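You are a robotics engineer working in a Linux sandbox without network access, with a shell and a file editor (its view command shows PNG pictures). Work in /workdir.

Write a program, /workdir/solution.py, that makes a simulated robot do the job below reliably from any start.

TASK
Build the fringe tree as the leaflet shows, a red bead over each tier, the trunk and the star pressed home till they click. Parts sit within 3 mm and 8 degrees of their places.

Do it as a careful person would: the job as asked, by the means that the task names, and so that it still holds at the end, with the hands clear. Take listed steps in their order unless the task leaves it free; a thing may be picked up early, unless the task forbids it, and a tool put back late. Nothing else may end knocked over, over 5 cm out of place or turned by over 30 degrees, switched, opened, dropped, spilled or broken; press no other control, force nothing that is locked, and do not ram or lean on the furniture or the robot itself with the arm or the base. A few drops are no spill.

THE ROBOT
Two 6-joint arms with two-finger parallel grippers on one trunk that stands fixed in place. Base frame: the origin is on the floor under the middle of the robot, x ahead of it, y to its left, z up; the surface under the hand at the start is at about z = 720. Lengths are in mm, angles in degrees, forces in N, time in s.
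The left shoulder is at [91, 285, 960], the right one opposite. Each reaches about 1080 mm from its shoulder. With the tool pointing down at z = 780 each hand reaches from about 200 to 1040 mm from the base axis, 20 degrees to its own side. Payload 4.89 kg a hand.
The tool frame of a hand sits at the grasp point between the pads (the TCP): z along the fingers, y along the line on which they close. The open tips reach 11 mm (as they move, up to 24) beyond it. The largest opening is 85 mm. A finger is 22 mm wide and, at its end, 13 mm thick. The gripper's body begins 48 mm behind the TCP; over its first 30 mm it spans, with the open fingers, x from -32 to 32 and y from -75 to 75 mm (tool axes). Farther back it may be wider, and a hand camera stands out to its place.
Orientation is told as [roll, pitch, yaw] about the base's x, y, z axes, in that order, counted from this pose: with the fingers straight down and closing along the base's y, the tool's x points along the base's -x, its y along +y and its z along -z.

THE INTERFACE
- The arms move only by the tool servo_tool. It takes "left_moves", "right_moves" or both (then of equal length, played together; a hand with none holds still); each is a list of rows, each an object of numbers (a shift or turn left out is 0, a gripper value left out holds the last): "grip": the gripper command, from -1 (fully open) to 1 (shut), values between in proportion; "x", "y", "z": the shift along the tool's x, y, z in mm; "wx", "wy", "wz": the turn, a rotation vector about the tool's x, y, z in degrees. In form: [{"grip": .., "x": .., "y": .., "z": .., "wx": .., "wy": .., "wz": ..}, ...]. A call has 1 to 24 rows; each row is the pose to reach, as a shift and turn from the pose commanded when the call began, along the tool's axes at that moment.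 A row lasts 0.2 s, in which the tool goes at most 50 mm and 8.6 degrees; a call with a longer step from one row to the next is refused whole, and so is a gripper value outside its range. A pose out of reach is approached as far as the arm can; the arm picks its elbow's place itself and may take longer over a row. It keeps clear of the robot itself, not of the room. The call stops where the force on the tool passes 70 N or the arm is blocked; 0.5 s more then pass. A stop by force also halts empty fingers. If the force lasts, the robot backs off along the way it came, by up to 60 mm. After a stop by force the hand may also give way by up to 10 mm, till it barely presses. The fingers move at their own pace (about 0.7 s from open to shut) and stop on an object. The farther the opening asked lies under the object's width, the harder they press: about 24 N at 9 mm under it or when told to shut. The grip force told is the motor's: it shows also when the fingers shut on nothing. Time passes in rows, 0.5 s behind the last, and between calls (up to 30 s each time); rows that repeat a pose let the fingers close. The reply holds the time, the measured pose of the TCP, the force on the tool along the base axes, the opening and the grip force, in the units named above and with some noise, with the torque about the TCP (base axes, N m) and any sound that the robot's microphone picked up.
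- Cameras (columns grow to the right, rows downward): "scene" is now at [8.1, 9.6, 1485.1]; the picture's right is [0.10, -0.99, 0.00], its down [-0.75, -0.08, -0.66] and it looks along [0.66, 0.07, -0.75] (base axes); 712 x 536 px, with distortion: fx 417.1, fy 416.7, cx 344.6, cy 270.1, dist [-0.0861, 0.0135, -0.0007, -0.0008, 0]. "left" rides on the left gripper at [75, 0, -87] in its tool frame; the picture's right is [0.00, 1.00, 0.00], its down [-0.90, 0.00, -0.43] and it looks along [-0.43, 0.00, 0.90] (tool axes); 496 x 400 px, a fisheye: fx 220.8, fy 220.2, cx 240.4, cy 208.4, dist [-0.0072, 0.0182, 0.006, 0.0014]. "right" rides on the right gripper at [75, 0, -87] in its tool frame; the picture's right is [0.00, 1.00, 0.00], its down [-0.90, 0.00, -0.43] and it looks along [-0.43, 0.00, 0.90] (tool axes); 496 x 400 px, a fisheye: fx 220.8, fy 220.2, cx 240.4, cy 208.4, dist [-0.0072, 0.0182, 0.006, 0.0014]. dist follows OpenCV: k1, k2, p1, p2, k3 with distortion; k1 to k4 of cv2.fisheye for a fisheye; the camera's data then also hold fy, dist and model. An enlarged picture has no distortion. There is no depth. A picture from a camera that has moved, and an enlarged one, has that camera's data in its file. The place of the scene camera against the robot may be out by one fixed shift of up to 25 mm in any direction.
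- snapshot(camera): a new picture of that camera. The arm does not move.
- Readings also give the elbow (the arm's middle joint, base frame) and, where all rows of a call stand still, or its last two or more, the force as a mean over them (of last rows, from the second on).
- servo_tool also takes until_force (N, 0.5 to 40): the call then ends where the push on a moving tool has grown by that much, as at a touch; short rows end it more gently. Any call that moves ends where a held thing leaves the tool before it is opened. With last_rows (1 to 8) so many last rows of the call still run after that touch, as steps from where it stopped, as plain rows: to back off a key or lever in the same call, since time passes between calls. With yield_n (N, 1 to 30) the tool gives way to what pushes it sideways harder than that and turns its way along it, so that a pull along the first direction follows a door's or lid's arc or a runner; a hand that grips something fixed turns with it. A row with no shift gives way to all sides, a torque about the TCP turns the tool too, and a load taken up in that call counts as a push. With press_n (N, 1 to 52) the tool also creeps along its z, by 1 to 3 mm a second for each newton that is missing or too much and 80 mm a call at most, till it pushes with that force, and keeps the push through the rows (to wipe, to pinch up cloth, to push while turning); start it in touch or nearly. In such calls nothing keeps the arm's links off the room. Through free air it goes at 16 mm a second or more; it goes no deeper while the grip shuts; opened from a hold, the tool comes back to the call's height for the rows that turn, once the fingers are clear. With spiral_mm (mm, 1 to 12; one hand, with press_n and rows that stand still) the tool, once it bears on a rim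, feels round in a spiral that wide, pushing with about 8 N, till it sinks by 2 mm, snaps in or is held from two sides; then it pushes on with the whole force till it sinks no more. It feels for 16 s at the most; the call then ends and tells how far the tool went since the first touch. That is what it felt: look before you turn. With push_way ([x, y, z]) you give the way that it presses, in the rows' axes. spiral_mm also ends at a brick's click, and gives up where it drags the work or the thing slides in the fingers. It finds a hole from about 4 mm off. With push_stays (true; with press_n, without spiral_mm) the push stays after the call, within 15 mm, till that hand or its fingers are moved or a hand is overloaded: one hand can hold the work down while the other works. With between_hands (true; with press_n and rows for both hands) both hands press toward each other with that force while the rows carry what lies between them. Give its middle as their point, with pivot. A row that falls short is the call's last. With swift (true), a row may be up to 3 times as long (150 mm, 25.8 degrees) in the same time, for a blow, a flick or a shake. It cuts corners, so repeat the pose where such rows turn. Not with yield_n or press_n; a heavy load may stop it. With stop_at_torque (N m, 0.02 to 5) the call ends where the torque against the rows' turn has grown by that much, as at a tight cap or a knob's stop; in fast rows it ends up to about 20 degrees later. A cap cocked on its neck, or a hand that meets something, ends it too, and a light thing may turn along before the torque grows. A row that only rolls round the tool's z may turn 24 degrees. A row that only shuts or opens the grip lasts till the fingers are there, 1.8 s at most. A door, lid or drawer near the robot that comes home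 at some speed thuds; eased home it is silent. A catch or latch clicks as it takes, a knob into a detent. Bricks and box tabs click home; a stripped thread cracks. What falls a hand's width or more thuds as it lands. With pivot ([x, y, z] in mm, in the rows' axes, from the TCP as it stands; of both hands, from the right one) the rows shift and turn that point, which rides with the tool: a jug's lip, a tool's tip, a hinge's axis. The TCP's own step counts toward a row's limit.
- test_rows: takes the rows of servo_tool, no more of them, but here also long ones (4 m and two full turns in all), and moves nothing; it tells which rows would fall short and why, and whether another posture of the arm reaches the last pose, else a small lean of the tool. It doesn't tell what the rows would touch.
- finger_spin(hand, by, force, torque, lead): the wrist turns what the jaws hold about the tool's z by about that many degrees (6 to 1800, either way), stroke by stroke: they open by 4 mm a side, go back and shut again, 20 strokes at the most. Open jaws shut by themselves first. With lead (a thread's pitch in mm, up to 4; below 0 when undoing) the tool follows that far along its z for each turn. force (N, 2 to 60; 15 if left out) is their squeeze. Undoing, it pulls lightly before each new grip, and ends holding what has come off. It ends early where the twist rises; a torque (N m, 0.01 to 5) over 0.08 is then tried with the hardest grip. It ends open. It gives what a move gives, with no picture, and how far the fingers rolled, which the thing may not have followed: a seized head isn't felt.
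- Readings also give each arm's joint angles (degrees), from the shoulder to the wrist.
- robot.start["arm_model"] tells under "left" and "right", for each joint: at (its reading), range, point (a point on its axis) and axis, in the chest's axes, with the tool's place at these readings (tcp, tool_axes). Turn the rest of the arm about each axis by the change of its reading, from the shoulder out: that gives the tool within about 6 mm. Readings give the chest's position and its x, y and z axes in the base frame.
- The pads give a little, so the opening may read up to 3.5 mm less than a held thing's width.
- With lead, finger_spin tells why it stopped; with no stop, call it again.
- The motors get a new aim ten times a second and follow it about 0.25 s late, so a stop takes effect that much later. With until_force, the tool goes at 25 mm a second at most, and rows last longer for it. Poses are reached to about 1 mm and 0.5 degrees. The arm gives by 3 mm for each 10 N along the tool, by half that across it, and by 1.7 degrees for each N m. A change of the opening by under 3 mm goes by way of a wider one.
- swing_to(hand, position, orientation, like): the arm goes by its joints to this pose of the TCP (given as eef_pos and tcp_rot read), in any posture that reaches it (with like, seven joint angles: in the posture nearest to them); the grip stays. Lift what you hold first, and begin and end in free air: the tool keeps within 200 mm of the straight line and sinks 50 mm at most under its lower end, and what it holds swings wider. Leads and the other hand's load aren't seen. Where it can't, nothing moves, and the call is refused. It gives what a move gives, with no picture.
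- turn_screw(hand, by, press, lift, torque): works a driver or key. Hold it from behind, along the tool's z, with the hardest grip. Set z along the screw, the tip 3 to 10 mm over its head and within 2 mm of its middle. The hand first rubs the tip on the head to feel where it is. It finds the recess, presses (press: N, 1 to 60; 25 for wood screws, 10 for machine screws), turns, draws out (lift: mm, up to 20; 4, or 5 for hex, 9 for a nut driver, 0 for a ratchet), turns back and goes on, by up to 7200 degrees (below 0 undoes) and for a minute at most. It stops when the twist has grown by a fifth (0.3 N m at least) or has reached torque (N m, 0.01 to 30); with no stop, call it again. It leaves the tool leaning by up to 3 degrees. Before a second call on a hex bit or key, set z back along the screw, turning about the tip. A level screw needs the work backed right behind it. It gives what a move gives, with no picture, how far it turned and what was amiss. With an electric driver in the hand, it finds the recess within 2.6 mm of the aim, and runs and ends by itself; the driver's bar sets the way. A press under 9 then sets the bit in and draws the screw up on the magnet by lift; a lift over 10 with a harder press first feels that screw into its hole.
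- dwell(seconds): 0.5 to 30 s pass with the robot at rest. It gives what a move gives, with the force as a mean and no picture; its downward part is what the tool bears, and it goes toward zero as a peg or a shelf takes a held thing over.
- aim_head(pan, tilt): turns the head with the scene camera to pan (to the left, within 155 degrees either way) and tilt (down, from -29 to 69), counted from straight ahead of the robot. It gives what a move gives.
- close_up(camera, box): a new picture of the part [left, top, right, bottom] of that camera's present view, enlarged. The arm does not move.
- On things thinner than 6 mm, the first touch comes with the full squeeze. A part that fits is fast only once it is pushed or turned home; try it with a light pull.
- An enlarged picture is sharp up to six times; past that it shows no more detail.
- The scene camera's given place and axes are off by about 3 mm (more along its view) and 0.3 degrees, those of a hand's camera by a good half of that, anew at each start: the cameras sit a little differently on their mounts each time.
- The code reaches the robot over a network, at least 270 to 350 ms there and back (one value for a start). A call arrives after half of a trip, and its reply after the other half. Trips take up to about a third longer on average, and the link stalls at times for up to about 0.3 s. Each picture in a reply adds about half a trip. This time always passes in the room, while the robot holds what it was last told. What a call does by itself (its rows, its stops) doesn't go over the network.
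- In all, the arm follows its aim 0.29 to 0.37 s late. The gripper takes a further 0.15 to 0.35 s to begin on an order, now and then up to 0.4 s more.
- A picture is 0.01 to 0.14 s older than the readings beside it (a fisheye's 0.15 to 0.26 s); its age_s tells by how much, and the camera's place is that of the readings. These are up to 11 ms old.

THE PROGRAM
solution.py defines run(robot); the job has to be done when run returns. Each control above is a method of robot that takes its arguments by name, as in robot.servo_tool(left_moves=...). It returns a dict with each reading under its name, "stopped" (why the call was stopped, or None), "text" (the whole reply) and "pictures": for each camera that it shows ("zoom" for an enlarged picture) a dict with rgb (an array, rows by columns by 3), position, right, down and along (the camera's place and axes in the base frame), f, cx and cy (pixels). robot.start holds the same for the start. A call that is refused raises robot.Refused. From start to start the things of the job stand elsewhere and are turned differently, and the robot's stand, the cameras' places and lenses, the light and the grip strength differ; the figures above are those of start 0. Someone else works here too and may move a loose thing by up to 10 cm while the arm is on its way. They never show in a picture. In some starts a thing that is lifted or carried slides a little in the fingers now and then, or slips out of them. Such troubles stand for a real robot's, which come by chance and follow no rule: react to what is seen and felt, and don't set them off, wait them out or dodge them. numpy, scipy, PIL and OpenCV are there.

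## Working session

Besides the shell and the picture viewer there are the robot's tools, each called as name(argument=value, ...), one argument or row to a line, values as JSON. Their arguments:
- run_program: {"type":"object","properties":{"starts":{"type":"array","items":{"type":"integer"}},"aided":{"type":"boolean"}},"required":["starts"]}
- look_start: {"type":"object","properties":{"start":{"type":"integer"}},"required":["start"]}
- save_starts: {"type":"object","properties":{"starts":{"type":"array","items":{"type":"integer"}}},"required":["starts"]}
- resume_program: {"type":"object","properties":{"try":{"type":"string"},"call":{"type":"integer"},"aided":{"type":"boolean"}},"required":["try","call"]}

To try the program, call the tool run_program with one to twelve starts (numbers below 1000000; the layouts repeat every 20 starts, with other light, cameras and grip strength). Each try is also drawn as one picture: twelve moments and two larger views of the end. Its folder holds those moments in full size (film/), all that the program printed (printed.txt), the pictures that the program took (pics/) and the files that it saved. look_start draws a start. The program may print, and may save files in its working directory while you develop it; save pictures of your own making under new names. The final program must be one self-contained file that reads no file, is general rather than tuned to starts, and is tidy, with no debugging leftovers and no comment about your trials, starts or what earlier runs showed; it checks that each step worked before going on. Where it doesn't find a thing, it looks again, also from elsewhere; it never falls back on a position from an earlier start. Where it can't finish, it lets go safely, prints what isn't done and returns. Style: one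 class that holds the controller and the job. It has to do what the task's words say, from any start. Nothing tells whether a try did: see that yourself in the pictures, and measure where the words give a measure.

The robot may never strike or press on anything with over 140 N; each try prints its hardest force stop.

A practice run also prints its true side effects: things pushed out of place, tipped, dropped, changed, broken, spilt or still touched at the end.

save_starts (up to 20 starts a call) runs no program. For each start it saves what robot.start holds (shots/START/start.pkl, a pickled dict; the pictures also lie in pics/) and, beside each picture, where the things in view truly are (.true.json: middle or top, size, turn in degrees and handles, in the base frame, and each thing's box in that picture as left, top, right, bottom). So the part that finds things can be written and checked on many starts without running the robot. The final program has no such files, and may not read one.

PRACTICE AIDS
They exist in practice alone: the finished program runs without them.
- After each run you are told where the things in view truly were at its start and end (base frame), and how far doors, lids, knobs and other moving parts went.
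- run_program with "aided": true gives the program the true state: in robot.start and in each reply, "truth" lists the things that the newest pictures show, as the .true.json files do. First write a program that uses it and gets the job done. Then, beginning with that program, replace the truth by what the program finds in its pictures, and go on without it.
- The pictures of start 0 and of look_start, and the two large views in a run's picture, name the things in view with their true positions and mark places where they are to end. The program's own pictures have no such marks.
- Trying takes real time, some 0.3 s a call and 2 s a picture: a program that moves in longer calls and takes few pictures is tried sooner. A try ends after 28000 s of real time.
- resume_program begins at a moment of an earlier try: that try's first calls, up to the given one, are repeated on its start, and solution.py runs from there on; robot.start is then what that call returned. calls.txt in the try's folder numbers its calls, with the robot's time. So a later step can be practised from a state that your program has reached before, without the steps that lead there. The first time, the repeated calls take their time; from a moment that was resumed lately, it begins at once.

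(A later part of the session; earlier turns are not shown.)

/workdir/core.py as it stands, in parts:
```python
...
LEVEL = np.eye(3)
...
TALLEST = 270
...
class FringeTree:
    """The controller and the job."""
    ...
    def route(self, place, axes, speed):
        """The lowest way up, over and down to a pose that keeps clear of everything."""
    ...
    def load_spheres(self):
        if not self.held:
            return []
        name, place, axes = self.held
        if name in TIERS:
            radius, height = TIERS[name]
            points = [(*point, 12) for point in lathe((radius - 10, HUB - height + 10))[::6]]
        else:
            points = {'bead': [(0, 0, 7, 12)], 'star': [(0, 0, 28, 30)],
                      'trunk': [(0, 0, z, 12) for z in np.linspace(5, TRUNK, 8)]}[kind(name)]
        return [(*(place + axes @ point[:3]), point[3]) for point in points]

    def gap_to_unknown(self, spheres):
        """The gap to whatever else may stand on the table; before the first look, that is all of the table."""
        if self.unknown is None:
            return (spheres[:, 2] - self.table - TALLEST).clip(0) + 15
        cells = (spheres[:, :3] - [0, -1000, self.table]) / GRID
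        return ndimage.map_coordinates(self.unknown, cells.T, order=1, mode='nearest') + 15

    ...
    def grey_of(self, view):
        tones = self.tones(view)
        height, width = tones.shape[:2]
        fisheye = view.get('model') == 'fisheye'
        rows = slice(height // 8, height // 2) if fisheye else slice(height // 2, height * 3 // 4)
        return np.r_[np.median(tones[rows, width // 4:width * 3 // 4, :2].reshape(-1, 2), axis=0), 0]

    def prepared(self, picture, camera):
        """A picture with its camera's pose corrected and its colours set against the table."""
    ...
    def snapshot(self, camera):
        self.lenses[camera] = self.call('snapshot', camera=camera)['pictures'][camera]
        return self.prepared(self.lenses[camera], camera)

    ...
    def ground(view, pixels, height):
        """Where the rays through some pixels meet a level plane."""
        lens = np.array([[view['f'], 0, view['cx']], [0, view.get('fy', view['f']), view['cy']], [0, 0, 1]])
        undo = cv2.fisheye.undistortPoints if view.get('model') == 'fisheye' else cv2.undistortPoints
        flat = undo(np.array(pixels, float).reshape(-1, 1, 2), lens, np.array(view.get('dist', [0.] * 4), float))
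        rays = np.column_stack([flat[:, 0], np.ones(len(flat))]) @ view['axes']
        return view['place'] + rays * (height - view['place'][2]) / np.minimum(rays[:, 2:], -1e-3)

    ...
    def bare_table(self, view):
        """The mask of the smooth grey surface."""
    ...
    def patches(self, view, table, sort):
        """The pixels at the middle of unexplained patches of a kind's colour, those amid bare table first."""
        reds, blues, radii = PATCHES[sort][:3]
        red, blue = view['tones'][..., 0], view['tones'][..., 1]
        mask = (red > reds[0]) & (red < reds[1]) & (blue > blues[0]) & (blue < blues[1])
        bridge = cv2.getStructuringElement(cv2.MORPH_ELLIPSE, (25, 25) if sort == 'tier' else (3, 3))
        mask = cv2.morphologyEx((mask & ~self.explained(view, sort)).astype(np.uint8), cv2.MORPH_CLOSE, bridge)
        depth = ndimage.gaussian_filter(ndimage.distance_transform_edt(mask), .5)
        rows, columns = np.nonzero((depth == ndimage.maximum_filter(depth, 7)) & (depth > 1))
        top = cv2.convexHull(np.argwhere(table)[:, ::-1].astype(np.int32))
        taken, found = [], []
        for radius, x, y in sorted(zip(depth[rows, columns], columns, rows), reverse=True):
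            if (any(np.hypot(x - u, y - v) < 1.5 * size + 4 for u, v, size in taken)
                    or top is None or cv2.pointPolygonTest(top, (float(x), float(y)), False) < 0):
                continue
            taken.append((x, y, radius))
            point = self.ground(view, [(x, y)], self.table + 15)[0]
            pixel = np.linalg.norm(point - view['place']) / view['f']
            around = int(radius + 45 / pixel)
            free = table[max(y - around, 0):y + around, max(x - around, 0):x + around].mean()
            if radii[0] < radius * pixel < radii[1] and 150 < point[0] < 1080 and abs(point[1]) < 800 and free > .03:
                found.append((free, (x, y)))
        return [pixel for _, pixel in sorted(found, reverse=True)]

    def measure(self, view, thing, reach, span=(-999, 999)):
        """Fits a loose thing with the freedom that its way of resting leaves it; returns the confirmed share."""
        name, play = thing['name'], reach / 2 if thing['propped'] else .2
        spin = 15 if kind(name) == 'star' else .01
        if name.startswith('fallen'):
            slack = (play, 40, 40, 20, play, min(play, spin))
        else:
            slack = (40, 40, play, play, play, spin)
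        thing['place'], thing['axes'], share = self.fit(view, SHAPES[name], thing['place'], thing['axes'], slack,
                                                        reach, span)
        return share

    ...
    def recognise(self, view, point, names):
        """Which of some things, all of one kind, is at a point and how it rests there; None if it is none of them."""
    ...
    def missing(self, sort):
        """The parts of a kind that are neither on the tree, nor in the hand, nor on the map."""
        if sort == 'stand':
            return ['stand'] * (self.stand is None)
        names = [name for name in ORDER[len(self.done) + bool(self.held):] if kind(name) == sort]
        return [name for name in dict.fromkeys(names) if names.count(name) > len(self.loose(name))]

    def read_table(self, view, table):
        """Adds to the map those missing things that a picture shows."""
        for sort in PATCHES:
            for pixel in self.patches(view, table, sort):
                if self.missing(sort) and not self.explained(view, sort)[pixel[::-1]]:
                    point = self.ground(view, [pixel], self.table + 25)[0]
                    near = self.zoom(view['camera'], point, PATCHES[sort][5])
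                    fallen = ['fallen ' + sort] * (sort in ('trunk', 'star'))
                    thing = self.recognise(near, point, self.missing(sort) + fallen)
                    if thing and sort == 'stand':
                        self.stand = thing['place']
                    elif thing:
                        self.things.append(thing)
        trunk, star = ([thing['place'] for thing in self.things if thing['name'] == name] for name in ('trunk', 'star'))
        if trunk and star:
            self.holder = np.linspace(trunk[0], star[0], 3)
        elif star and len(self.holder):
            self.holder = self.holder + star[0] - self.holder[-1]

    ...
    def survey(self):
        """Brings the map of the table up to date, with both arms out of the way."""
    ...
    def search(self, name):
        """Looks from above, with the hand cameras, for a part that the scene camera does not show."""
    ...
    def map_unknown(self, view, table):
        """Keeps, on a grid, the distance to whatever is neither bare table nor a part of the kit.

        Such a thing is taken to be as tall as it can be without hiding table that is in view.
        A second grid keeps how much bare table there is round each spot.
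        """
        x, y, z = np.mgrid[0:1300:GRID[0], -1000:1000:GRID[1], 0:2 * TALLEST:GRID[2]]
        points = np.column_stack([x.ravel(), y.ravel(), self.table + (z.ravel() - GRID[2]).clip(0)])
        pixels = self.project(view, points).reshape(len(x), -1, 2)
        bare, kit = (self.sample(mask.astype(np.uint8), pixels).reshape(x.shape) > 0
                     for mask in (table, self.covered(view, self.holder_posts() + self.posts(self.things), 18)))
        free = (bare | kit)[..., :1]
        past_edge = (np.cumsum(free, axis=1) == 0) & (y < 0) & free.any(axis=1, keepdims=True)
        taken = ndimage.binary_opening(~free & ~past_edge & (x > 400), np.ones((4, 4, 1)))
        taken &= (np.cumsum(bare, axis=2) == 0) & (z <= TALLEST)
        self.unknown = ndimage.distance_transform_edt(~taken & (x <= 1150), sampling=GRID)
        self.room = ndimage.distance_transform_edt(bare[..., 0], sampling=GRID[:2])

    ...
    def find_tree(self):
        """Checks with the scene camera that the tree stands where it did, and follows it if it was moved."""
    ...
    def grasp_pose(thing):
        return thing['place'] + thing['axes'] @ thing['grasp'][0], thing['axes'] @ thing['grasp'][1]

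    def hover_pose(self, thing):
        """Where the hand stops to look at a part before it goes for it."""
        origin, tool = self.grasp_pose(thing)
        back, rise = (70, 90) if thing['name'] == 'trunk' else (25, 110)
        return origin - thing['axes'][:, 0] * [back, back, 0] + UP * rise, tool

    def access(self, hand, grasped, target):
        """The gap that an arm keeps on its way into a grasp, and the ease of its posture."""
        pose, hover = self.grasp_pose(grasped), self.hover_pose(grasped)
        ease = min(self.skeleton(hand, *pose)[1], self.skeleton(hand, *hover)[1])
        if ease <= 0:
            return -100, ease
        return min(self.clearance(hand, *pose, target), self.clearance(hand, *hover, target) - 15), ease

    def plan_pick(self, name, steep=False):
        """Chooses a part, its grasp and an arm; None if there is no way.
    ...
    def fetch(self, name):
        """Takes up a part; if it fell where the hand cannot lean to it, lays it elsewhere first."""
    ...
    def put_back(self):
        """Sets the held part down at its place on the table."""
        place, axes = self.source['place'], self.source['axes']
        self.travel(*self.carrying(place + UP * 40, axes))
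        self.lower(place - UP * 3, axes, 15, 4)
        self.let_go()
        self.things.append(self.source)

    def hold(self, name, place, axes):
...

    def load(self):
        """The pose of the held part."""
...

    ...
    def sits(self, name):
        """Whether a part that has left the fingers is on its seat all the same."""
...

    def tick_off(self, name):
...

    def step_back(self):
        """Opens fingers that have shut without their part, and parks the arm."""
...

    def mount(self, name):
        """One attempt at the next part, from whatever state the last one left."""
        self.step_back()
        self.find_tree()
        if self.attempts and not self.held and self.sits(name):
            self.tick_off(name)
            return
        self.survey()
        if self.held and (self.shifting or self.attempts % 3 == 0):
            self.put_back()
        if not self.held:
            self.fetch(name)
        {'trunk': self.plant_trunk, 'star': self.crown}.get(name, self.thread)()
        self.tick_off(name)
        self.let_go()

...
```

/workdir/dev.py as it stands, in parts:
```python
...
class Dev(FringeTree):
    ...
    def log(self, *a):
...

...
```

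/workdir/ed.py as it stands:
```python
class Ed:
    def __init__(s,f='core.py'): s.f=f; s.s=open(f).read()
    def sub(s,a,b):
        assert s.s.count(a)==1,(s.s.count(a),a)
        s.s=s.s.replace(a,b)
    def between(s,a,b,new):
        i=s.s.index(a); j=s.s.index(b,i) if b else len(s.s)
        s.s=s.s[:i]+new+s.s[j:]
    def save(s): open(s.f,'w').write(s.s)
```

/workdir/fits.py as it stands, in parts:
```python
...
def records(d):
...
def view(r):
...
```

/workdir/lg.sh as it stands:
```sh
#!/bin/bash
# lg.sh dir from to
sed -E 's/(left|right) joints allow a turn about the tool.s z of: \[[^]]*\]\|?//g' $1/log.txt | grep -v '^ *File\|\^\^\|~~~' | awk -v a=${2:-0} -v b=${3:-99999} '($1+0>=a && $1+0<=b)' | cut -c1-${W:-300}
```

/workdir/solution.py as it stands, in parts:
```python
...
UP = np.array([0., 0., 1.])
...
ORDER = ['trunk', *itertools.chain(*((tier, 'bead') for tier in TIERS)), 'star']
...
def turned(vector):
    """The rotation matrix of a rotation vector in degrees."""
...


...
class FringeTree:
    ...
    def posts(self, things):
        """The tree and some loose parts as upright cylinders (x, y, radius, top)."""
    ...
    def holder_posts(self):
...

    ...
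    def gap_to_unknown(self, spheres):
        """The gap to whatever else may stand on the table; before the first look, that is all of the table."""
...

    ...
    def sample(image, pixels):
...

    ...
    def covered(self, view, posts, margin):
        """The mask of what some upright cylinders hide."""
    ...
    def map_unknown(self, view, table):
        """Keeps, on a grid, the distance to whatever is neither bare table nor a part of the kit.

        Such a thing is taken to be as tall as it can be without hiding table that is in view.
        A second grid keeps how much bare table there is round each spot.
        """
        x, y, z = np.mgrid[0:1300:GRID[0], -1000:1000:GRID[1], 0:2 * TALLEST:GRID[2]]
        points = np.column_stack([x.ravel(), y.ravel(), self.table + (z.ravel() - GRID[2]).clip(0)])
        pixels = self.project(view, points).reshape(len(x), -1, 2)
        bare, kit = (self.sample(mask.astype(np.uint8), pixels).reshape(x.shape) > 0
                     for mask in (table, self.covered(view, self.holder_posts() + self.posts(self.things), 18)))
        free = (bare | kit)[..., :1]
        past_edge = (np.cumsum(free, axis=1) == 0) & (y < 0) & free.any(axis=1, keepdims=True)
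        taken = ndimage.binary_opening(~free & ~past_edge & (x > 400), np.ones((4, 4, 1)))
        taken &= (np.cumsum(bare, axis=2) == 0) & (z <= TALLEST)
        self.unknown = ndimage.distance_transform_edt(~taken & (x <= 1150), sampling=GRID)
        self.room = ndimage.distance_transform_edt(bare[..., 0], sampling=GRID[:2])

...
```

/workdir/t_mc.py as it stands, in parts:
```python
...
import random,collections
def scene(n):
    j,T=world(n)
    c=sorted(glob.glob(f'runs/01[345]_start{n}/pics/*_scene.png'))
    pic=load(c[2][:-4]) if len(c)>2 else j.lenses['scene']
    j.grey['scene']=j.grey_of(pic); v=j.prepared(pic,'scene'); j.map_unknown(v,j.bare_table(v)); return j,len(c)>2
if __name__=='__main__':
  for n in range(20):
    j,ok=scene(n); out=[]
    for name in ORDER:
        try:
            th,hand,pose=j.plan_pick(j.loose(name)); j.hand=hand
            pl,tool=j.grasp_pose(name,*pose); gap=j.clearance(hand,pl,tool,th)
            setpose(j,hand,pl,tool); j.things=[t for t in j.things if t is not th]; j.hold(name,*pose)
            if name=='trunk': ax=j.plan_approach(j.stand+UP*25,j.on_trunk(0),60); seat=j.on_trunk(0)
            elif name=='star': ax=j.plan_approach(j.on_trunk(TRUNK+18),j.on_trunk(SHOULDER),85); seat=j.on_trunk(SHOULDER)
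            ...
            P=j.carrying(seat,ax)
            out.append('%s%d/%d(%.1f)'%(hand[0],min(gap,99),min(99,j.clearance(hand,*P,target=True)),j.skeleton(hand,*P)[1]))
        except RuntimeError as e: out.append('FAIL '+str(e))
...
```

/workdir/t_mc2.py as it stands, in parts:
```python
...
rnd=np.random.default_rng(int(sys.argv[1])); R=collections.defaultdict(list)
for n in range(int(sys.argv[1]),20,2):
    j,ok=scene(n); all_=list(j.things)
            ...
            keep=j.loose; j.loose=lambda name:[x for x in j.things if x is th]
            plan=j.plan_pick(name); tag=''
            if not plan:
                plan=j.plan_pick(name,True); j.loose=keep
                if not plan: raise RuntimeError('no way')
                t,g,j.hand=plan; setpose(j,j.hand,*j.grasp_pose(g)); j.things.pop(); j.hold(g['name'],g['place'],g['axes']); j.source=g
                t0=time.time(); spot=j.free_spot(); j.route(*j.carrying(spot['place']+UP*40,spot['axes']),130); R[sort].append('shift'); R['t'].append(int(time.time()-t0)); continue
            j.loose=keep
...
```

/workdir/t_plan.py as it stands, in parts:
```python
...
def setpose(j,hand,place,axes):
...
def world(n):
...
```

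```bash
cd /workdir && W=210 ./lg.sh runs/016_start22 240 275 | awk '{$1=$1};1' | grep -v "find_tree\|side_view\|sits"; cat > /tmp/t.py <<'E'
import sys; sys.path.insert(0,'/workdir')
from t_plan import *
from fits import records
ims=[]
for d,k in (('runs/016_start20',1),('runs/016_start22',-1)):
    j,T=world(int(d[-2:])%20); f=sorted(glob.glob(d+'/pics/*_scene.png'))[k]; pic=load(f[:-4])
    j.grey['scene']=[r for r in records(d) if r['view']['camera']=='scene'][0]['grey']; v=j.prepared(pic,'scene'); tb=j.bare_table(v)
    im=v['rgb'].copy(); im[tb]=im[tb]*.7+[0,0,70]; ims.append(im)
cv2.imwrite('/tmp/a.png',np.hstack(ims)[...,::-1])
E
python /tmp/t.py
```

```text
240 498.0 servo l 2 [562.5, 363.2, 744.3] F [-0.8, -0.5, 0.2] w 38.5 0.0
241 499.3 servo l 2 [561.5, 364.2, 745.6] F [0.2, 0.2, -1.0] w 38.5 0.1
242 501.0 servo l 1 [561.4, 364.3, 746.4] F [0.2, -0.1, 0.4] w 20.8 20.9
242 501.0 held [-12.6, 0.0, 24.7] tilt 0.0
243 505.3 servo l 15 [568.3, 150.3, 1011.7] F [-0.4, 0.0, 0.5] w 20.8 20.9
244 509.0 servo l 14 [547.5, 18.3, 999.2] F [0.8, -0.1, -0.5] w 20.8 21.5
245 509.0 inspect
245 509.0 FIT 132 inspect bead [545.2, 29.1, 973.2] moved [0.5, 0.6, -0.4] turn [-0.2, -2.5, -0.0] share 0.96 ERR [-0.8, -0.2, -0.3] tilt 2/0
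245 509.0 held [-12.6, -0.6, 25.3] tilt 2.3
246 509.0 FIT 133 find_tip trunk [532.9, 100.4, 742.9] moved [0.2, -1.3, -0.0] turn [0.0, 0.0, 0.0] share 0.93 ERR [-0.1, -0.6, 0.9] tilt 0/0
247 512.5 servo l 7 [536.0, 89.2, 985.7] F [-0.3, 0.1, 1.0] w 19.5 20.8
248 513.8 servo l 2 [535.7, 89.3, 984.6] F [0.3, 0.3, -0.4] w 19.5 20.1
249 515.1 servo l 2 [535.8, 90.2, 985.7] F [0.1, -0.6, 0.4] w 19.5 20.8
250 516.5 servo l 2 [535.1, 91.2, 984.7] F [0.2, -0.4, -0.5] w 19.5 20.8
250 516.5 lower 12 4
251 518.2 servo l 6 {'until_force': 4} [534.7, 91.3, 980.9] F [1.2, 0.2, -0.3] w 19.3 20.8 TOUCH 5
251 518.2 -> 7.14 load [532.4, 101.1, 954.5]
252 520.3 servo l 5 [534.4, 91.4, 999.4] F [-0.8, 0.0, 0.7] w 19.3 20.9
252 520.3 !! mount bead RuntimeError('the bead did not reach its seat')
252 520.3 mount bead
253 525.0 servo l 18 [585.2, 248.4, 1124.9] F [-0.3, -0.2, 0.7] w 19.3 21.0
254 529.4 servo l 17 [600.9, 571.3, 1199.3] F [-0.2, -0.4, 0.4] w 19.3 20.4
255 529.4 survey
256 529.4 things smallest(428, -249) bead(742, 401) star(607, -379) stand [532.9, 100.4, 766.9]
257 535.6 servo l 22 [544.3, 252.8, 1043.2] F [0.4, -0.3, 0.5] w 0.0 15.0 heard: thud|stopped in row 18 (left hand): the held thing left the tool; the commanded pose is now the measured one
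257 535.6 !! mount bead RuntimeError('the bead slipped out of the fingers')
257 535.6 mount bead
258 537.1 servo l 1 [544.5, 254.0, 1043.1] F [-0.4, -0.2, -0.6] w 25.0 0.0
259 540.6 servo l 12 [598.7, 569.9, 1199.8] F [-0.4, 1.1, -0.1] w 25.0 0.0
261 540.6 -> False load None
261 540.6 survey
263 540.6 REC bead scene [509.0, 382.0] -> None 0.0s 0.38 #138 bead ERR [-0.9, 4.0, -1.7] tilt 0/90
263 540.6 things smallest(428, -249) bead(742, 401) star(607, -379) stand [532.9, 100.4, 766.9]
263 540.6 plan_pick bead
263 540.6 -> bead [742.5, 401.6, 720.9] left az 60 gap 33
263 540.6 pick left
264 548.2 servo l 17 [542.2, 415.5, 1036.7] F [-0.3, -0.1, -0.5] w 38.7 0.1
265 552.5 servo l 17 [726.0, 372.6, 858.2] F [-0.9, -0.3, -0.1] w 38.7 0.1
266 552.5 FIT 139 locate bead [742.0, 396.3, 720.8] moved [-4.8, -2.2, -0.0] turn [-0.0, 0.0, 0.0] share 0.91 ERR [-1.0, -0.7, 1.3] tilt 0/0
267 555.0 servo l 5 [736.0, 384.6, 767.2] F [-0.6, 0.6, 1.4] w 38.7 0.0
268 555.0 FIT 140 locate bead [742.5, 396.4, 720.8] moved [0.4, -0.3, -0.0] turn [-0.0, -0.0, 0.0] share 0.80 ERR [-0.5, -0.5, 1.3] tilt 0/0
269 557.9 servo l 7 {'until_force': 5} [737.2, 387.9, 746.6] F [0.3, 0.0, 0.4] w 38.7 0.1
270 559.2 servo l 2 [737.1, 386.8, 745.6] F [0.6, -0.8, -0.6] w 38.7 0.0
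271 560.7 servo l 1 [737.1, 386.8, 745.6] F [0.4, 0.2, -0.6] w 20.4 20.6
271 560.7 held [-11.9, 0.0, 24.4] tilt 0.0
272 565.0 servo l 15 [640.1, 177.8, 967.0] F [0.4, 0.5, -0.7] w 20.4 20.6
273 568.9 servo l 15 [491.7, 24.8, 996.8] F [0.1, -0.2, -0.2] w 20.4 21.0
274 568.9 inspect
274 568.9 FIT 141 inspect bead [497.4, 35.6, 970.9] moved [1.1, 0.4, -1.1] turn [-0.2, -3.6, -0.0] share 0.92 ERR [0.1, 0.2, -0.6] tilt 4/0
274 568.9 held [-12.1, -0.4, 26.0] tilt 3.7
275 568.9 FIT 142 find_tip trunk [532.8, 100.6, 742.9] moved [-0.1, 0.2, -0.0] turn [0.0, -0.0, -0.0] share 0.92 ERR [-0.2, -0.4, 0.9] tilt 0/0
```

View /tmp/a.png

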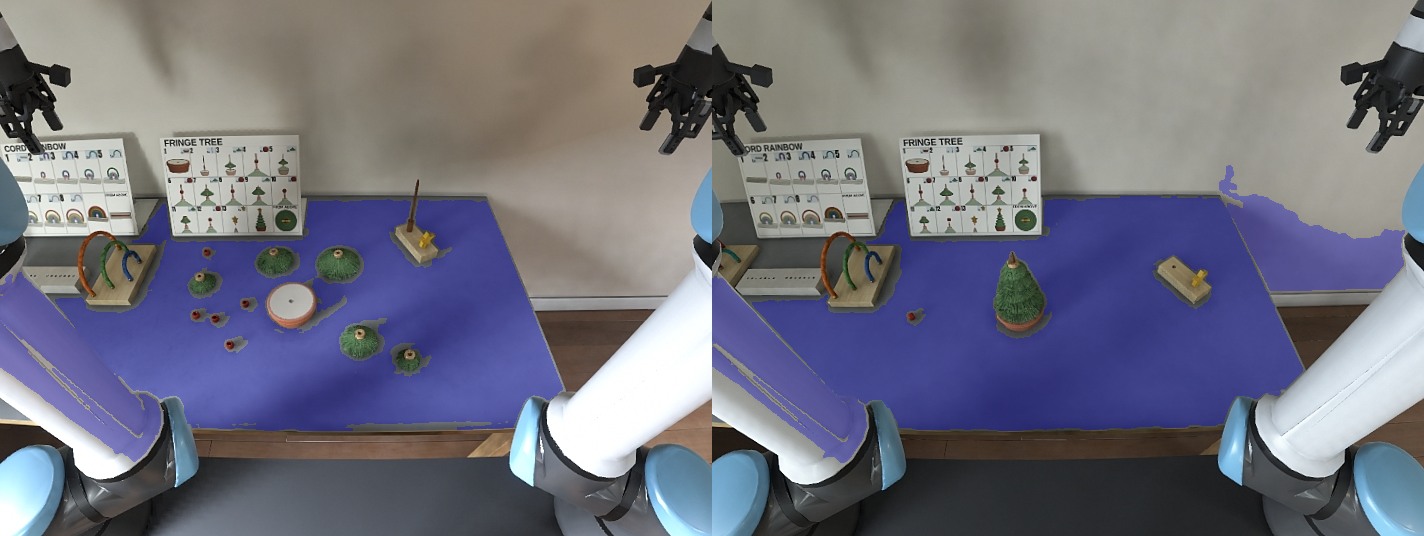

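```bash
cd /workdir && python - <<'E'
import glob,re,numpy as np
for d in sorted(glob.glob('runs/01[36]_*')):
    for l in open(d+'/log.txt'):
        m=re.search(r'FIT (\d+) inspect (.*?) \[.*moved (\[.*?\]) turn (\[.*?\]) share (\S+)',l)
        if m:
            mv=np.array(eval(m[3])); tu=np.array(eval(m[4]))
            if np.linalg.norm(mv)>2.6 or abs(tu).max()>6: print(d[5:],l.split()[0],m[2],mv,tu,m[5])
E
W=190 ./lg.sh runs/016_start32 224 234 | awk '{$1=$1};1' | grep -v "find_tree\|side_view\|sits"; W=190 ./lg.sh runs/016_start32 286 293 | awk '{$1=$1};1' | grep -v "find_tree\|side_view\|sits"
```

```text
013_start1 119 bead [ 2.6  0.4 -0.3] [ 0. -4.  0.] 0.91
013_start10 201 bead [ 4.4  0.4 -0.3] [-0.3 -2.6 -0. ] 0.92
013_start11 195 bead [-4.5 -0.7  0.2] [0.1 1.9 0. ] 0.80
013_start11 249 bead [ 3.4 -0.9  0.3] [ 0.2 -0.   0. ] 0.64
013_start11 272 star [ 1.7  0.3 -2.9] [-0.  -2.8  0. ] 0.91
013_start12 131 bead [4.3 0.8 0.9] [-0.2 -1.8 -0. ] 0.91
013_start5 227 bead [-5.2  0.4 -0.4] [ 0.  -2.4 -0. ] 0.91
016_start25 237 bead [ 2.7  0.  -1.6] [-0.2 -4.3 -0. ] 0.86
016_start25 283 bead [ 5.3 -0.4 -1.4] [ 0.2 -4.7 -0. ] 0.92
016_start26 238 bead [2.8 0.2 1.2] [-0.2 -1.8 -0. ] 0.89
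016_start32 150 bead [-0.2 -0.6  3. ] [ 0.2 -4.9  0. ] 0.85
016_start32 314 bead [-0.2 -0.8  2.5] [ 0.1 -0.2  0. ] 0.90
016_start36 317 star [ 1.5  0.1 -5.2] [-0.2 -1.4  0. ] 0.92
016_start37 191 bead [-0.5  0.1  3.7] [-0.1  8.8  0. ] 0.88
016_start39 199 bead [-2.5 -1.1  1.7] [ 0.6 -1.7  0. ] 0.90
224 473.2 servo l 5 [554.9, 159.0, 957.9] F [-0.2, -0.7, 0.1] w 40.7 0.1
224 473.2 mount bead
225 477.9 servo l 17 [598.8, 571.8, 1201.4] F [0.0, 0.7, -0.1] w 40.7 0.1
226 477.9 survey
227 477.9 things smallest(895, -134) bead(519, 338) bead(733, 151) star(552, -257) stand [597.7, 109.6, 766.7]
227 477.9 plan_pick bead
227 477.9 -> bead [733.8, 151.3, 720.7] right az 120 gap 16
227 477.9 pick right
228 483.7 servo r 12 [765.0, -204.2, 1003.7] F [0.3, -0.4, 0.2] w 38.4 0.1
229 486.9 servo r 11 [754.3, 118.4, 853.2] F [0.3, -0.4, 0.3] w 38.4 0.1
230 486.9 FIT 125 locate bead [733.0, 150.1, 720.7] moved [-0.6, 1.3, 0.0] turn [0.0, -0.0, -0.0] share 0.93 ERR [-0.0, 0.1, 1.2] tilt 0/0
231 489.5 servo r 5 [738.2, 141.2, 767.7] F [-0.4, -0.5, -0.6] w 38.4 0.1
232 489.5 FIT 126 locate bead [733.0, 150.4, 720.7] moved [0.3, -0.1, 0.0] turn [-0.0, -0.1, 0.0] share 0.96 ERR [-0.0, 0.4, 1.2] tilt 0/0
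233 492.5 servo r 7 {'until_force': 5} [738.6, 141.6, 749.8] F [-2.1, 1.1, 1.6] w 38.4 0.1 TOUCH 7
233 492.5 !! mount bead RuntimeError('the fingers met something on their way to the bead')
233 492.5 mount bead
234 496.5 servo r 13 [757.4, -226.3, 1010.9] F [-0.5, 0.4, -0.3] w 38.4 0.0
287 605.5 REC bead left [733.0, 149.0] -> bead 0.0s 0.92 #140 bead ERR [-1.8, 0.5, 1.2] tilt 0/0
287 605.5 plan_pick bead
287 605.5 -> bead [731.2, 150.5, 720.7] right az 120 gap 12
287 605.5 pick right
288 611.2 servo l 14 [602.2, 571.1, 1199.6] F [0.5, 0.6, -0.2] w 85.3 0.1
289 616.9 servo r 22 [748.9, 115.9, 854.5] F [0.4, 0.5, -0.4] w 38.5 0.1
290 616.9 FIT 141 locate bead [733.0, 150.3, 720.7] moved [-1.1, -1.4, 0.0] turn [-0.0, 0.0, 0.0] share 0.92 ERR [-0.0, 0.3, 1.2] tilt 0/0
291 619.6 servo r 5 [737.5, 141.8, 770.2] F [-0.5, -0.4, -0.2] w 38.5 0.0
292 619.6 FIT 142 locate bead [733.1, 150.4, 720.7] moved [-0.0, -0.1, 0.0] turn [-0.0, -0.0, 0.0] share 0.95 ERR [0.1, 0.3, 1.2] tilt 0/0
293 622.9 servo r 8 {'until_force': 5} [738.4, 141.5, 749.1] F [-0.5, 0.3, 0.8] w 38.5 0.0 TOUCH 8
293 622.9 !! mount bead RuntimeError('the fingers met something on their way to the bead')
293 622.9 mount bead
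```

```bash
cd /workdir && sed -n '232,235p' runs/016_start32/calls.txt | cut -c1-300; W=190 ./lg.sh runs/016_start32 300 312 | awk '{$1=$1};1' | grep -v "find_tree\|side_view\|sits\|REC"; cp solution.py /tmp/sol_dev.py; cat core.py > solution.py; cat >> solution.py <<'E'
def run(robot):
    j=FringeTree(robot) if False else None
    print(robot.start['text'][:900])
    p=robot.snapshot(camera='scene')['pictures']['scene']
    robot.close_up(camera='scene',box=[230,170,430,320])
    robot.snapshot(camera='right')
    for k in range(4):
        r=robot.servo_tool(right_moves=[dict(x=-1.15,z=.96)]*3)
        print(r['right_eef_pos'],r['right_ft_force'],r['right_torque'])
E
```

```text
232 489.9 s close_up
233 492.5 s servo_tool
234 496.5 s servo_tool
235 500.1 s servo_tool
301 641.5 servo l 14 [417.5, 399.7, 1062.7] F [1.0, 0.0, -0.5] w 85.3 0.0
303 641.5 plan_pick bead
303 641.5 -> bead [731.5, 150.9, 720.7] right az 120 gap 12
303 641.5 pick right
304 646.0 servo l 9 [600.2, 569.6, 1198.8] F [0.6, 0.4, 0.4] w 85.3 0.1
305 649.7 servo r 12 [764.0, -202.0, 1002.7] F [-0.4, 0.0, -0.8] w 38.5 0.1
306 653.0 servo r 11 [751.5, 119.0, 852.1] F [0.5, 0.6, 0.7] w 38.5 0.1
307 653.0 FIT 147 locate bead [732.9, 150.2, 720.7] moved [-1.3, -0.9, 0.0] turn [0.0, -0.0, 0.0] share 0.93 ERR [-0.1, 0.2, 1.2] tilt 0/0
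308 655.6 servo r 5 [739.9, 138.9, 771.0] F [-0.5, 0.1, 0.0] w 38.5 0.0
309 655.6 FIT 148 locate bead [732.9, 150.5, 720.7] moved [0.3, -0.2, -0.0] turn [0.0, -0.1, -0.0] share 0.97 ERR [-0.1, 0.5, 1.2] tilt 0/0
310 658.9 servo r 8 {'until_force': 5} [737.1, 140.9, 746.8] F [-1.2, -0.1, 1.7] w 38.5 0.0
311 660.4 servo r 2 [737.9, 140.8, 745.9] F [-1.3, 0.2, 2.5] w 38.5 0.0
312 662.0 servo r 1 [738.8, 140.6, 745.9] F [-1.0, -0.1, 0.3] w 19.2 21.5
312 662.0 held [-11.9, -0.0, 25.0] tilt 0.1
```

resume_program(
  try="016_start32",
  call=233,
  aided=true,
)

```text
start 32: the program ran to its end; ended at 492 s after 7 calls; force stops 0; side effects: tree leaflet is still touched; picture: runs/017_start32/film.png
truly, at the start (base frame, mm): tree stand middle [598.0, 110.0, 743.0], turned 6.0 degrees; largest fringe tier middle [581.0, -105.0, 744.0], turned -90.0 degrees; spacer bead middle [733.0, 150.0, 727.0], turned -40.0 degrees; large fringe tier middle [376.0, 375.0, 742.0], turned -33.0 degrees; spacer bead middle [457.0, 129.0, 727.0], turned -43.0 degrees; medium fringe tier middle [303.0, -125.0, 740.0], turned -116.0 degrees; spacer bead middle [449.0, -56.0, 727.0], turned -98.0 degrees; small fringe tier middle [631.0, 353.0, 738.0], turned -118.0 degrees; spacer bead middle [521.0, 336.0, 727.0], turned 67.0 degrees; smallest fringe tier middle [891.0, -134.0, 736.0], turned -45.0 degrees; spacer bead middle [478.0, 180.0, 727.0], turned -99.0 degrees; tree trunk middle [631.0, -243.0, 832.0], turned -81.0 degrees; wooden star middle [552.0, -255.0, 779.0], turned -81.0 degrees; tree leaflet middle [867.0, 348.0, 853.0], turned -89.0 degrees; trunk holder middle [591.0, -249.0, 740.0], turned -81.0 degrees; blue cord arch middle [615.0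, 621.0, 770.0], turned 0.0 degrees
truly, at the end (base frame, mm): tree stand middle [599.0, 110.0, 743.0], turned 6.0 degrees; largest fringe tier middle [599.0, 109.0, 794.0], turned -80.0 degrees; spacer bead middle [733.0, 150.0, 727.0], turned -40.0 degrees; large fringe tier middle [376.0, 375.0, 742.0], turned -33.0 degrees; spacer bead middle [457.0, 129.0, 727.0], turned -43.0 degrees; medium fringe tier middle [599.0, 110.0, 825.0], turned -117.0 degrees; spacer bead middle [599.0, 110.0, 853.0], turned -166.0 degrees; small fringe tier middle [631.0, 353.0, 738.0], turned -118.0 degrees; spacer bead middle [521.0, 336.0, 727.0], turned 67.0 degrees; smallest fringe tier middle [891.0, -134.0, 736.0], turned -45.0 degrees; spacer bead middle [599.0, 109.0, 826.0], turned -104.0 degrees; tree trunk middle [599.0, 110.0, 848.0], turned -81.0 degrees; wooden star middle [552.0, -256.0, 779.0], turned -81.0 degrees; tree leaflet middle [869.0, 348.0, 853.0], turned -88.0 degrees; trunk holder middle [592.0, -249.0, 740.0], turned -81.0 degrees
time: 483.3
left_eef_pos: [601.3, 570.7, 1301.8]
left_tcp_rot: [0.2, -0.2, 100.3]
left_ft_force: [0.5, 0.8, 0.3]
left_torque: [-0.02, -0.01, -0.01]
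left_gripper_width: 40.8
left_finger_force: 0.0
left_joint angles: [-29.2, 12.6, 0.0, 51.8, 64.3, 90.3, 71.1]
left_elbow: [144.2, 459.1, 1375.4]
right_eef_pos: [740.3, 141.5, 753.2]
right_tcp_rot: [0.4, 49.6, -59.9]
right_ft_force: [-0.3, 0.9, 0.4]
right_torque: [0.0, -0.01, 0.03]
right_gripper_width: 38.7
right_finger_force: 0.1
right_joint angles: [18.6, 71.9, 0.0, 42.3, 101.5, 41.6, 73.0]
right_elbow: [442.1, -285.0, 1091.9]
right joints allow a turn about the tool's z of: [100.0, -240.0]
chest position: [0.2, -0.1, 960.1]
chest axes: [[1.0, 0.0, -0.0001], [0.0, 1.0, 0.0], [0.0001, 0.0, 1.0]]
head pan, tilt: [0.1, 48.9]
stopped in row 4 (right hand): the force on the tool changed by as much as was asked; the commanded pose now lies on the 
[740.1, 141.5, 752.5] [-0.1, -0.6, -0.4] [0.03, -0.01, -0.01]
[740.1, 141.7, 750.4] [-0.3, -0.1, 1.3] [0.0, 0.02, 0.01]
[740.1, 141.5, 749.4] [-0.8, 0.3, 2.0] [0.06, -0.09, 0.04]
[739.6, 141.6, 748.3] [-1.8, -0.8, 1.8] [0.03, -0.16, 0.02]
```

```bash
cd /workdir && cp /tmp/sol_dev.py solution.py && python - <<'E'
from ed import Ed
e=Ed()
e.sub('''        bare, kit = (self.sample(mask.astype(np.uint8), pixels).reshape(x.shape) > 0
                     for mask in (table, self.covered(view, self.holder_posts() + self.posts(self.things), 18)))
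        free = (bare | kit)[..., :1]
''','''        masks = [self.covered(view, posts, 18) for posts in (self.holder_posts() + self.posts(self.things), self.posts([]))]
        bare, kit, tree = (self.sample(mask.astype(np.uint8), pixels).reshape(x.shape) > 0 for mask in (table, *masks))
        if self.unknown is not None:
            kit &= ~tree | (self.unknown > 0)
        free = (bare | kit)[..., :1]
''')
e.sub('''        Such a thing is taken to be as tall as it can be without hiding table that is in view.
        A second grid keeps how much bare table there is round each spot.
''','''        Such a thing is taken to be as tall as it can be without hiding table that is in view, and to stay
        where the tree has come to hide it. A second grid keeps how much bare table there is round each spot.
''')
e.save()
E
cat > /tmp/t.py <<'E'
import sys; sys.path.insert(0,'/workdir')
from t_plan import *
from fits import records
for d in sorted(glob.glob('runs/016_*')):
    n=int(d[-2:])%20; R=[r for r in records(d) if r['caller']=='find_tree']
    if not R: continue
    j,T=world(n); L=[t for t in T if t['name']=='tree leaflet'][0]
    if n==1: print(L,[t for t in T if 'holder' in t['name']])
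    j.grey['scene']=R[0]['grey']; j.mount_error['scene'][:3]=R[0]['view']['place']-R[0]['view']['position']
    F=sorted(glob.glob(d+'/pics/*_scene.png')); out=[]
    ax=turned(UP*L['yaw']); C=np.array([np.array(L['centre'])+ax@[sx*L['size'][0]/2,sy*L['size'][1]/2,0] for sx in(-1,1) for sy in (-1,1)]); C[:,2]=730
    C=C[np.argsort(C[:,0]+C[:,1])][:1]; C=np.vstack([C,C+[0,100,0],C+[40,0,0]])
    for k in (0,5,9):
        j.done=ORDER[:k]; j.things=[t for t in j.things if t['name'] not in j.done or t['name']=='bead']
        v=j.prepared(load(F[2+k][:-4]),'scene'); j.map_unknown(v,j.bare_table(v))
        out.append([np.round(j.gap_to_unknown(C+off)-15-30).tolist() for off in ([-21,-21,0],)][0][:1]+[round(j.gap_to_unknown(C[1:2]+[-30,0,0])[0]-45),round(j.gap_to_unknown(C[2:]+[0,-30,0])[0]-45)])
    print(n,np.round(C[0,:2]),out)
E
python /tmp/t.py
```

```text
{'name': 'tree leaflet', 'centre': [879.0, 260.0, 853.0], 'size': [420.0, 193.0, 265.0], 'yaw': -90.0, 'tilt': 0, 'foot_top_z': [720.0, 985.0], 'box': [157, 112, 312, 222]} [{'name': 'trunk holder', 'centre': [616.0, -303.0, 740.0], 'size': [60.0, 140.0, 40.0], 'yaw': -97.0, 'tilt': 0, 'foot_top_z': [720.0, 760.0], 'box': [422, 229, 449, 274]}]
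1 [782.  50.] [[1.0, -12, -20], [1.0, -12, -20], [1.0, -12, -20]]
2 [832.  50.] [[1.0, -4, -10], [1.0, -12, -10], [1.0, -12, -10]]
3 [882.  -0.] [[1.0, -12, -9], [1.0, -12, -9], [1.0, -12, -9]]
4 [734.  -8.] [[3.0, -5, -12], [3.0, -15, -12], [3.0, -15, -12]]
5 [832.  50.] [[2.0, -12, -11], [2.0, -12, -20], [2.0, -12, -20]]
6 [732. 100.] [[6.0, -10, 0], [6.0, -12, -10], [6.0, -12, 0]]
12 [774. 136.] [[23.0, -14, 4], [23.0, -14, 4], [23.0, -14, 4]]
16 [736. 134.] [[-7.0, -16, -4], [-7.0, -16, -4], [-7.0, -16, -12]]Traceback (most recent call last):
  File "/tmp/t.py", line 7, in <module>
    j,T=world(n); L=[t for t in T if t['name']=='tree leaflet'][0]
                    ~~~~~~~~~~~~~~~~~~~~~~~~~~~~~~~~~~~~~~~~~~~^^^
IndexError: list index out of range
```

```bash
cd /workdir && python - <<'E'
from ed import Ed
e=Ed()
e.sub('''        taken = ndimage.binary_opening(~free & ~past_edge & (x > 400), np.ones((4, 4, 1)))
        taken &= (np.cumsum(bare, axis=2) == 0) & (z <= TALLEST)
''','''        taken = ndimage.binary_opening(~free & ~past_edge & (x > 400), np.ones((4, 4, 1)))
        taken = ndimage.binary_dilation(taken, np.ones((3, 3, 1)), 2, ~bare)
        taken &= (np.cumsum(bare, axis=2) == 0) & (z <= TALLEST)
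''')
e.sub("order=1, mode='nearest') + 15","order=1, mode='nearest') + 8")
e.sub("            slack = (40, 40, play, play, play, spin)\n","            slack = (40, 40, 20 if name == 'stand' else play, play, play, spin)\n")
e.sub('''                    fallen = ['fallen ' + sort] * (sort in ('trunk', 'star'))
                    thing = self.recognise(near, point, self.missing(sort) + fallen)
''','''                    thing = self.recognise(near, point, self.missing(sort) + ['fallen ' + sort])
                    if thing and thing['name'] == 'fallen bead':
                        thing.update(name='bead', place=thing['place'] + thing['axes'][:, 2] * 7.5 - UP * 10, axes=LEVEL)
''')
e.sub('''        """Adds to the map those missing things that a picture shows."""''','''        """Adds to the map those missing things that a picture shows; from afar, each bead counts as standing."""''')
e.sub('''        top = cv2.convexHull(np.argwhere(table)[:, ::-1].astype(np.int32))
''','')
e.sub('''            if (any(np.hypot(x - u, y - v) < 1.5 * size + 4 for u, v, size in taken)
                    or top is None or cv2.pointPolygonTest(top, (float(x), float(y)), False) < 0):
''','''            if any(np.hypot(x - u, y - v) < 1.5 * size + 4 for u, v, size in taken):
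''')
e.sub('''            free = table[max(y - around, 0):y + around, max(x - around, 0):x + around].mean()
''','''            window = table[:, max(x - around, 0):x + around]
            free = window[max(y - around, 0):y + around].mean() * window[y + 3:y + 2 * around].any()
''')
e.between('''        """One attempt at the next part''','''        if not self.held:
            self.fetch(name)''','''        """One attempt at the next part, from whatever state the last one left.

        A part that is still in the hand is offered again at once, then after a look round, and then put back.
        """
        if not (self.held and self.attempts % 3 == 1):
            self.step_back()
            self.find_tree()
            if self.attempts and not self.held and self.sits(name):
                self.tick_off(name)
                return
            self.survey()
        if self.held and (self.shifting or self.attempts % 3 == 0):
            self.put_back()
''')
e.save()
e=Ed('t_mc.py')
e.between("def scene(n)","if __name__",'''from fits import records
def scene(n):
    j,T=world(n)
    for d in sorted(glob.glob('runs/01[36]_start*'))[::-1]:
        c=sorted(glob.glob(d+'/pics/*_scene.png'))
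        if int(d.split('start')[1])%20==n and len(c)>2:
            pic=load(c[2][:-4]); R=[r for r in records(d) if r['caller']=='side_view']
            if R: j.mount_error['scene'][:3]=R[0]['view']['place']-R[0]['view']['position']
            else: j.mount_error['scene'][:3]=[10,20,20]
            j.grey['scene']=j.grey_of(pic); v=j.prepared(pic,'scene'); j.map_unknown(v,j.bare_table(v)); j.v=v; return j,True
''')
e.sub("for n in range(20):","for n in range(int(sys.argv[1]),20,2):")
e.between("            th,hand,pose=","            if name=='trunk'","""            plan=j.plan_pick(name)
            if not plan: raise RuntimeError(name)
            th,g,hand=plan; j.hand=hand; gap=j.access(hand,g,th)[0]
            j.route(*j.hover_pose(g),200)
            setpose(j,hand,*j.grasp_pose(g)); j.things=[t for t in j.things if t is not th]; j.hold(name,g['place'],g['axes'])
""")
e.between("            out.append('%s%d/%d","        except",'''            out.append('%s%d'%(hand[0],min(gap,99)))
''')
e.sub("j,ok=scene(n); out=[]","j,ok=scene(n); out=[]; tb=j.bare_table(j.v); T=j.things; S=j.stand; j.things=[]; j.stand=None; out.append(str([sum(j.ground(j.v,[p],730)[0][0]<240 for p in j.patches(j.v,tb,s)) for s in ('stand','trunk')]).replace('np.int64','')); j.things=T; j.stand=S")
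e.save()
E
sed -i 's/for d in sorted(glob.glob(.runs\/016_\*.)):/for d in ["runs\/016_start32","runs\/016_start26"]:/' /tmp/t.py; sed -i 's/-15-30/-8-30/; s/-45)/-38)/g' /tmp/t.py; python /tmp/t.py; (python t_mc.py 0 & python t_mc.py 1; wait) | sort -n
```

```text
12 [774. 136.] [[1.0, -14, -15], [-13.0, -14, -10], [-25.0, -14, -10]]
6 [732. 100.] [[6.0, -12, -9], [6.0, -12, -10], [1.0, -12, -9]]
0 True [(0), (0)] r23 r64 l25 l30 l28 r38 l21 l31 l33 r56 l33 r31
1 True [(0), (0)] r28 r33 l26 l45 l27 r55 l26 l53 l33 r29 l29 r31
2 True [(0), (0)] r33 r71 l33 r21 l18 r54 r33 l44 l33 r56 l33 r31
3 True [(0), (0)] r33 r37 l33 l32 l19 r29 l32 r37 l33 r56 l29 r31
4 True [(0), (0)] r28 r44 l27 l25 r10 r23 l33 l25 r33 l35 l33 r31
5 True [(0), (0)] r27 r46 l26 l32 l33 r56 l28 l33 l29 r56 l33 r31
6 True [(0), (0)] r39 r46 l33 l62 l33 r63 l33 l37 l31 r12 l33 r31
7 True [(0), (0)] r27 r68 l32 l29 l33 r42 l32 l30 l33 r56 l31 r31
8 True [(0), (0)] r33 r71 l33 l54 l33 r30 r33 l31 l33 r56 r33 r31
9 True [(0), (0)] r39 r47 r29 l33 l30 r28 l27 l33 l28 r56 l33 r31
10 True [(0), (0)] r39 r64 r28 r29 l33 r57 r33 l37 r28 r28 r33 r31
11 True [(0), (0)] r24 r35 r33 l25 l30 r63 r31 l29 l33 r56 l28 r31
12 True [(0), (0)] r27 r34 l33 l66 l32 r63 r33 l58 l33 r34 FAIL bead r31
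13 True [(0), (0)] r28 r37 r30 l31 l33 r33 l33 l27 l33 r24 l30 r31
14 True [(0), (0)] r33 r42 r33 l43 l18 r32 l29 l38 r33 r56 l33 r31
15 True [(0), (0)] r38 r57 l33 l36 l17 r40 r32 l32 l33 r44 l33 r31
16 True [(0), (0)] r39 r68 r33 l35 r14 l31 l33 l52 l33 r56 l33 r31
17 True [(0), (0)] r33 r29 r31 l60 l33 r62 r33 l43 l33 r56 l27 r31
18 True [(0), (0)] r28 r71 l28 l46 l32 r56 r16 l30 r32 r56 l33 r31
19 True [(0), (0)] r28 r59 r26 l44 l30 r63 l17 l36 l33 r32 l33 r31
```

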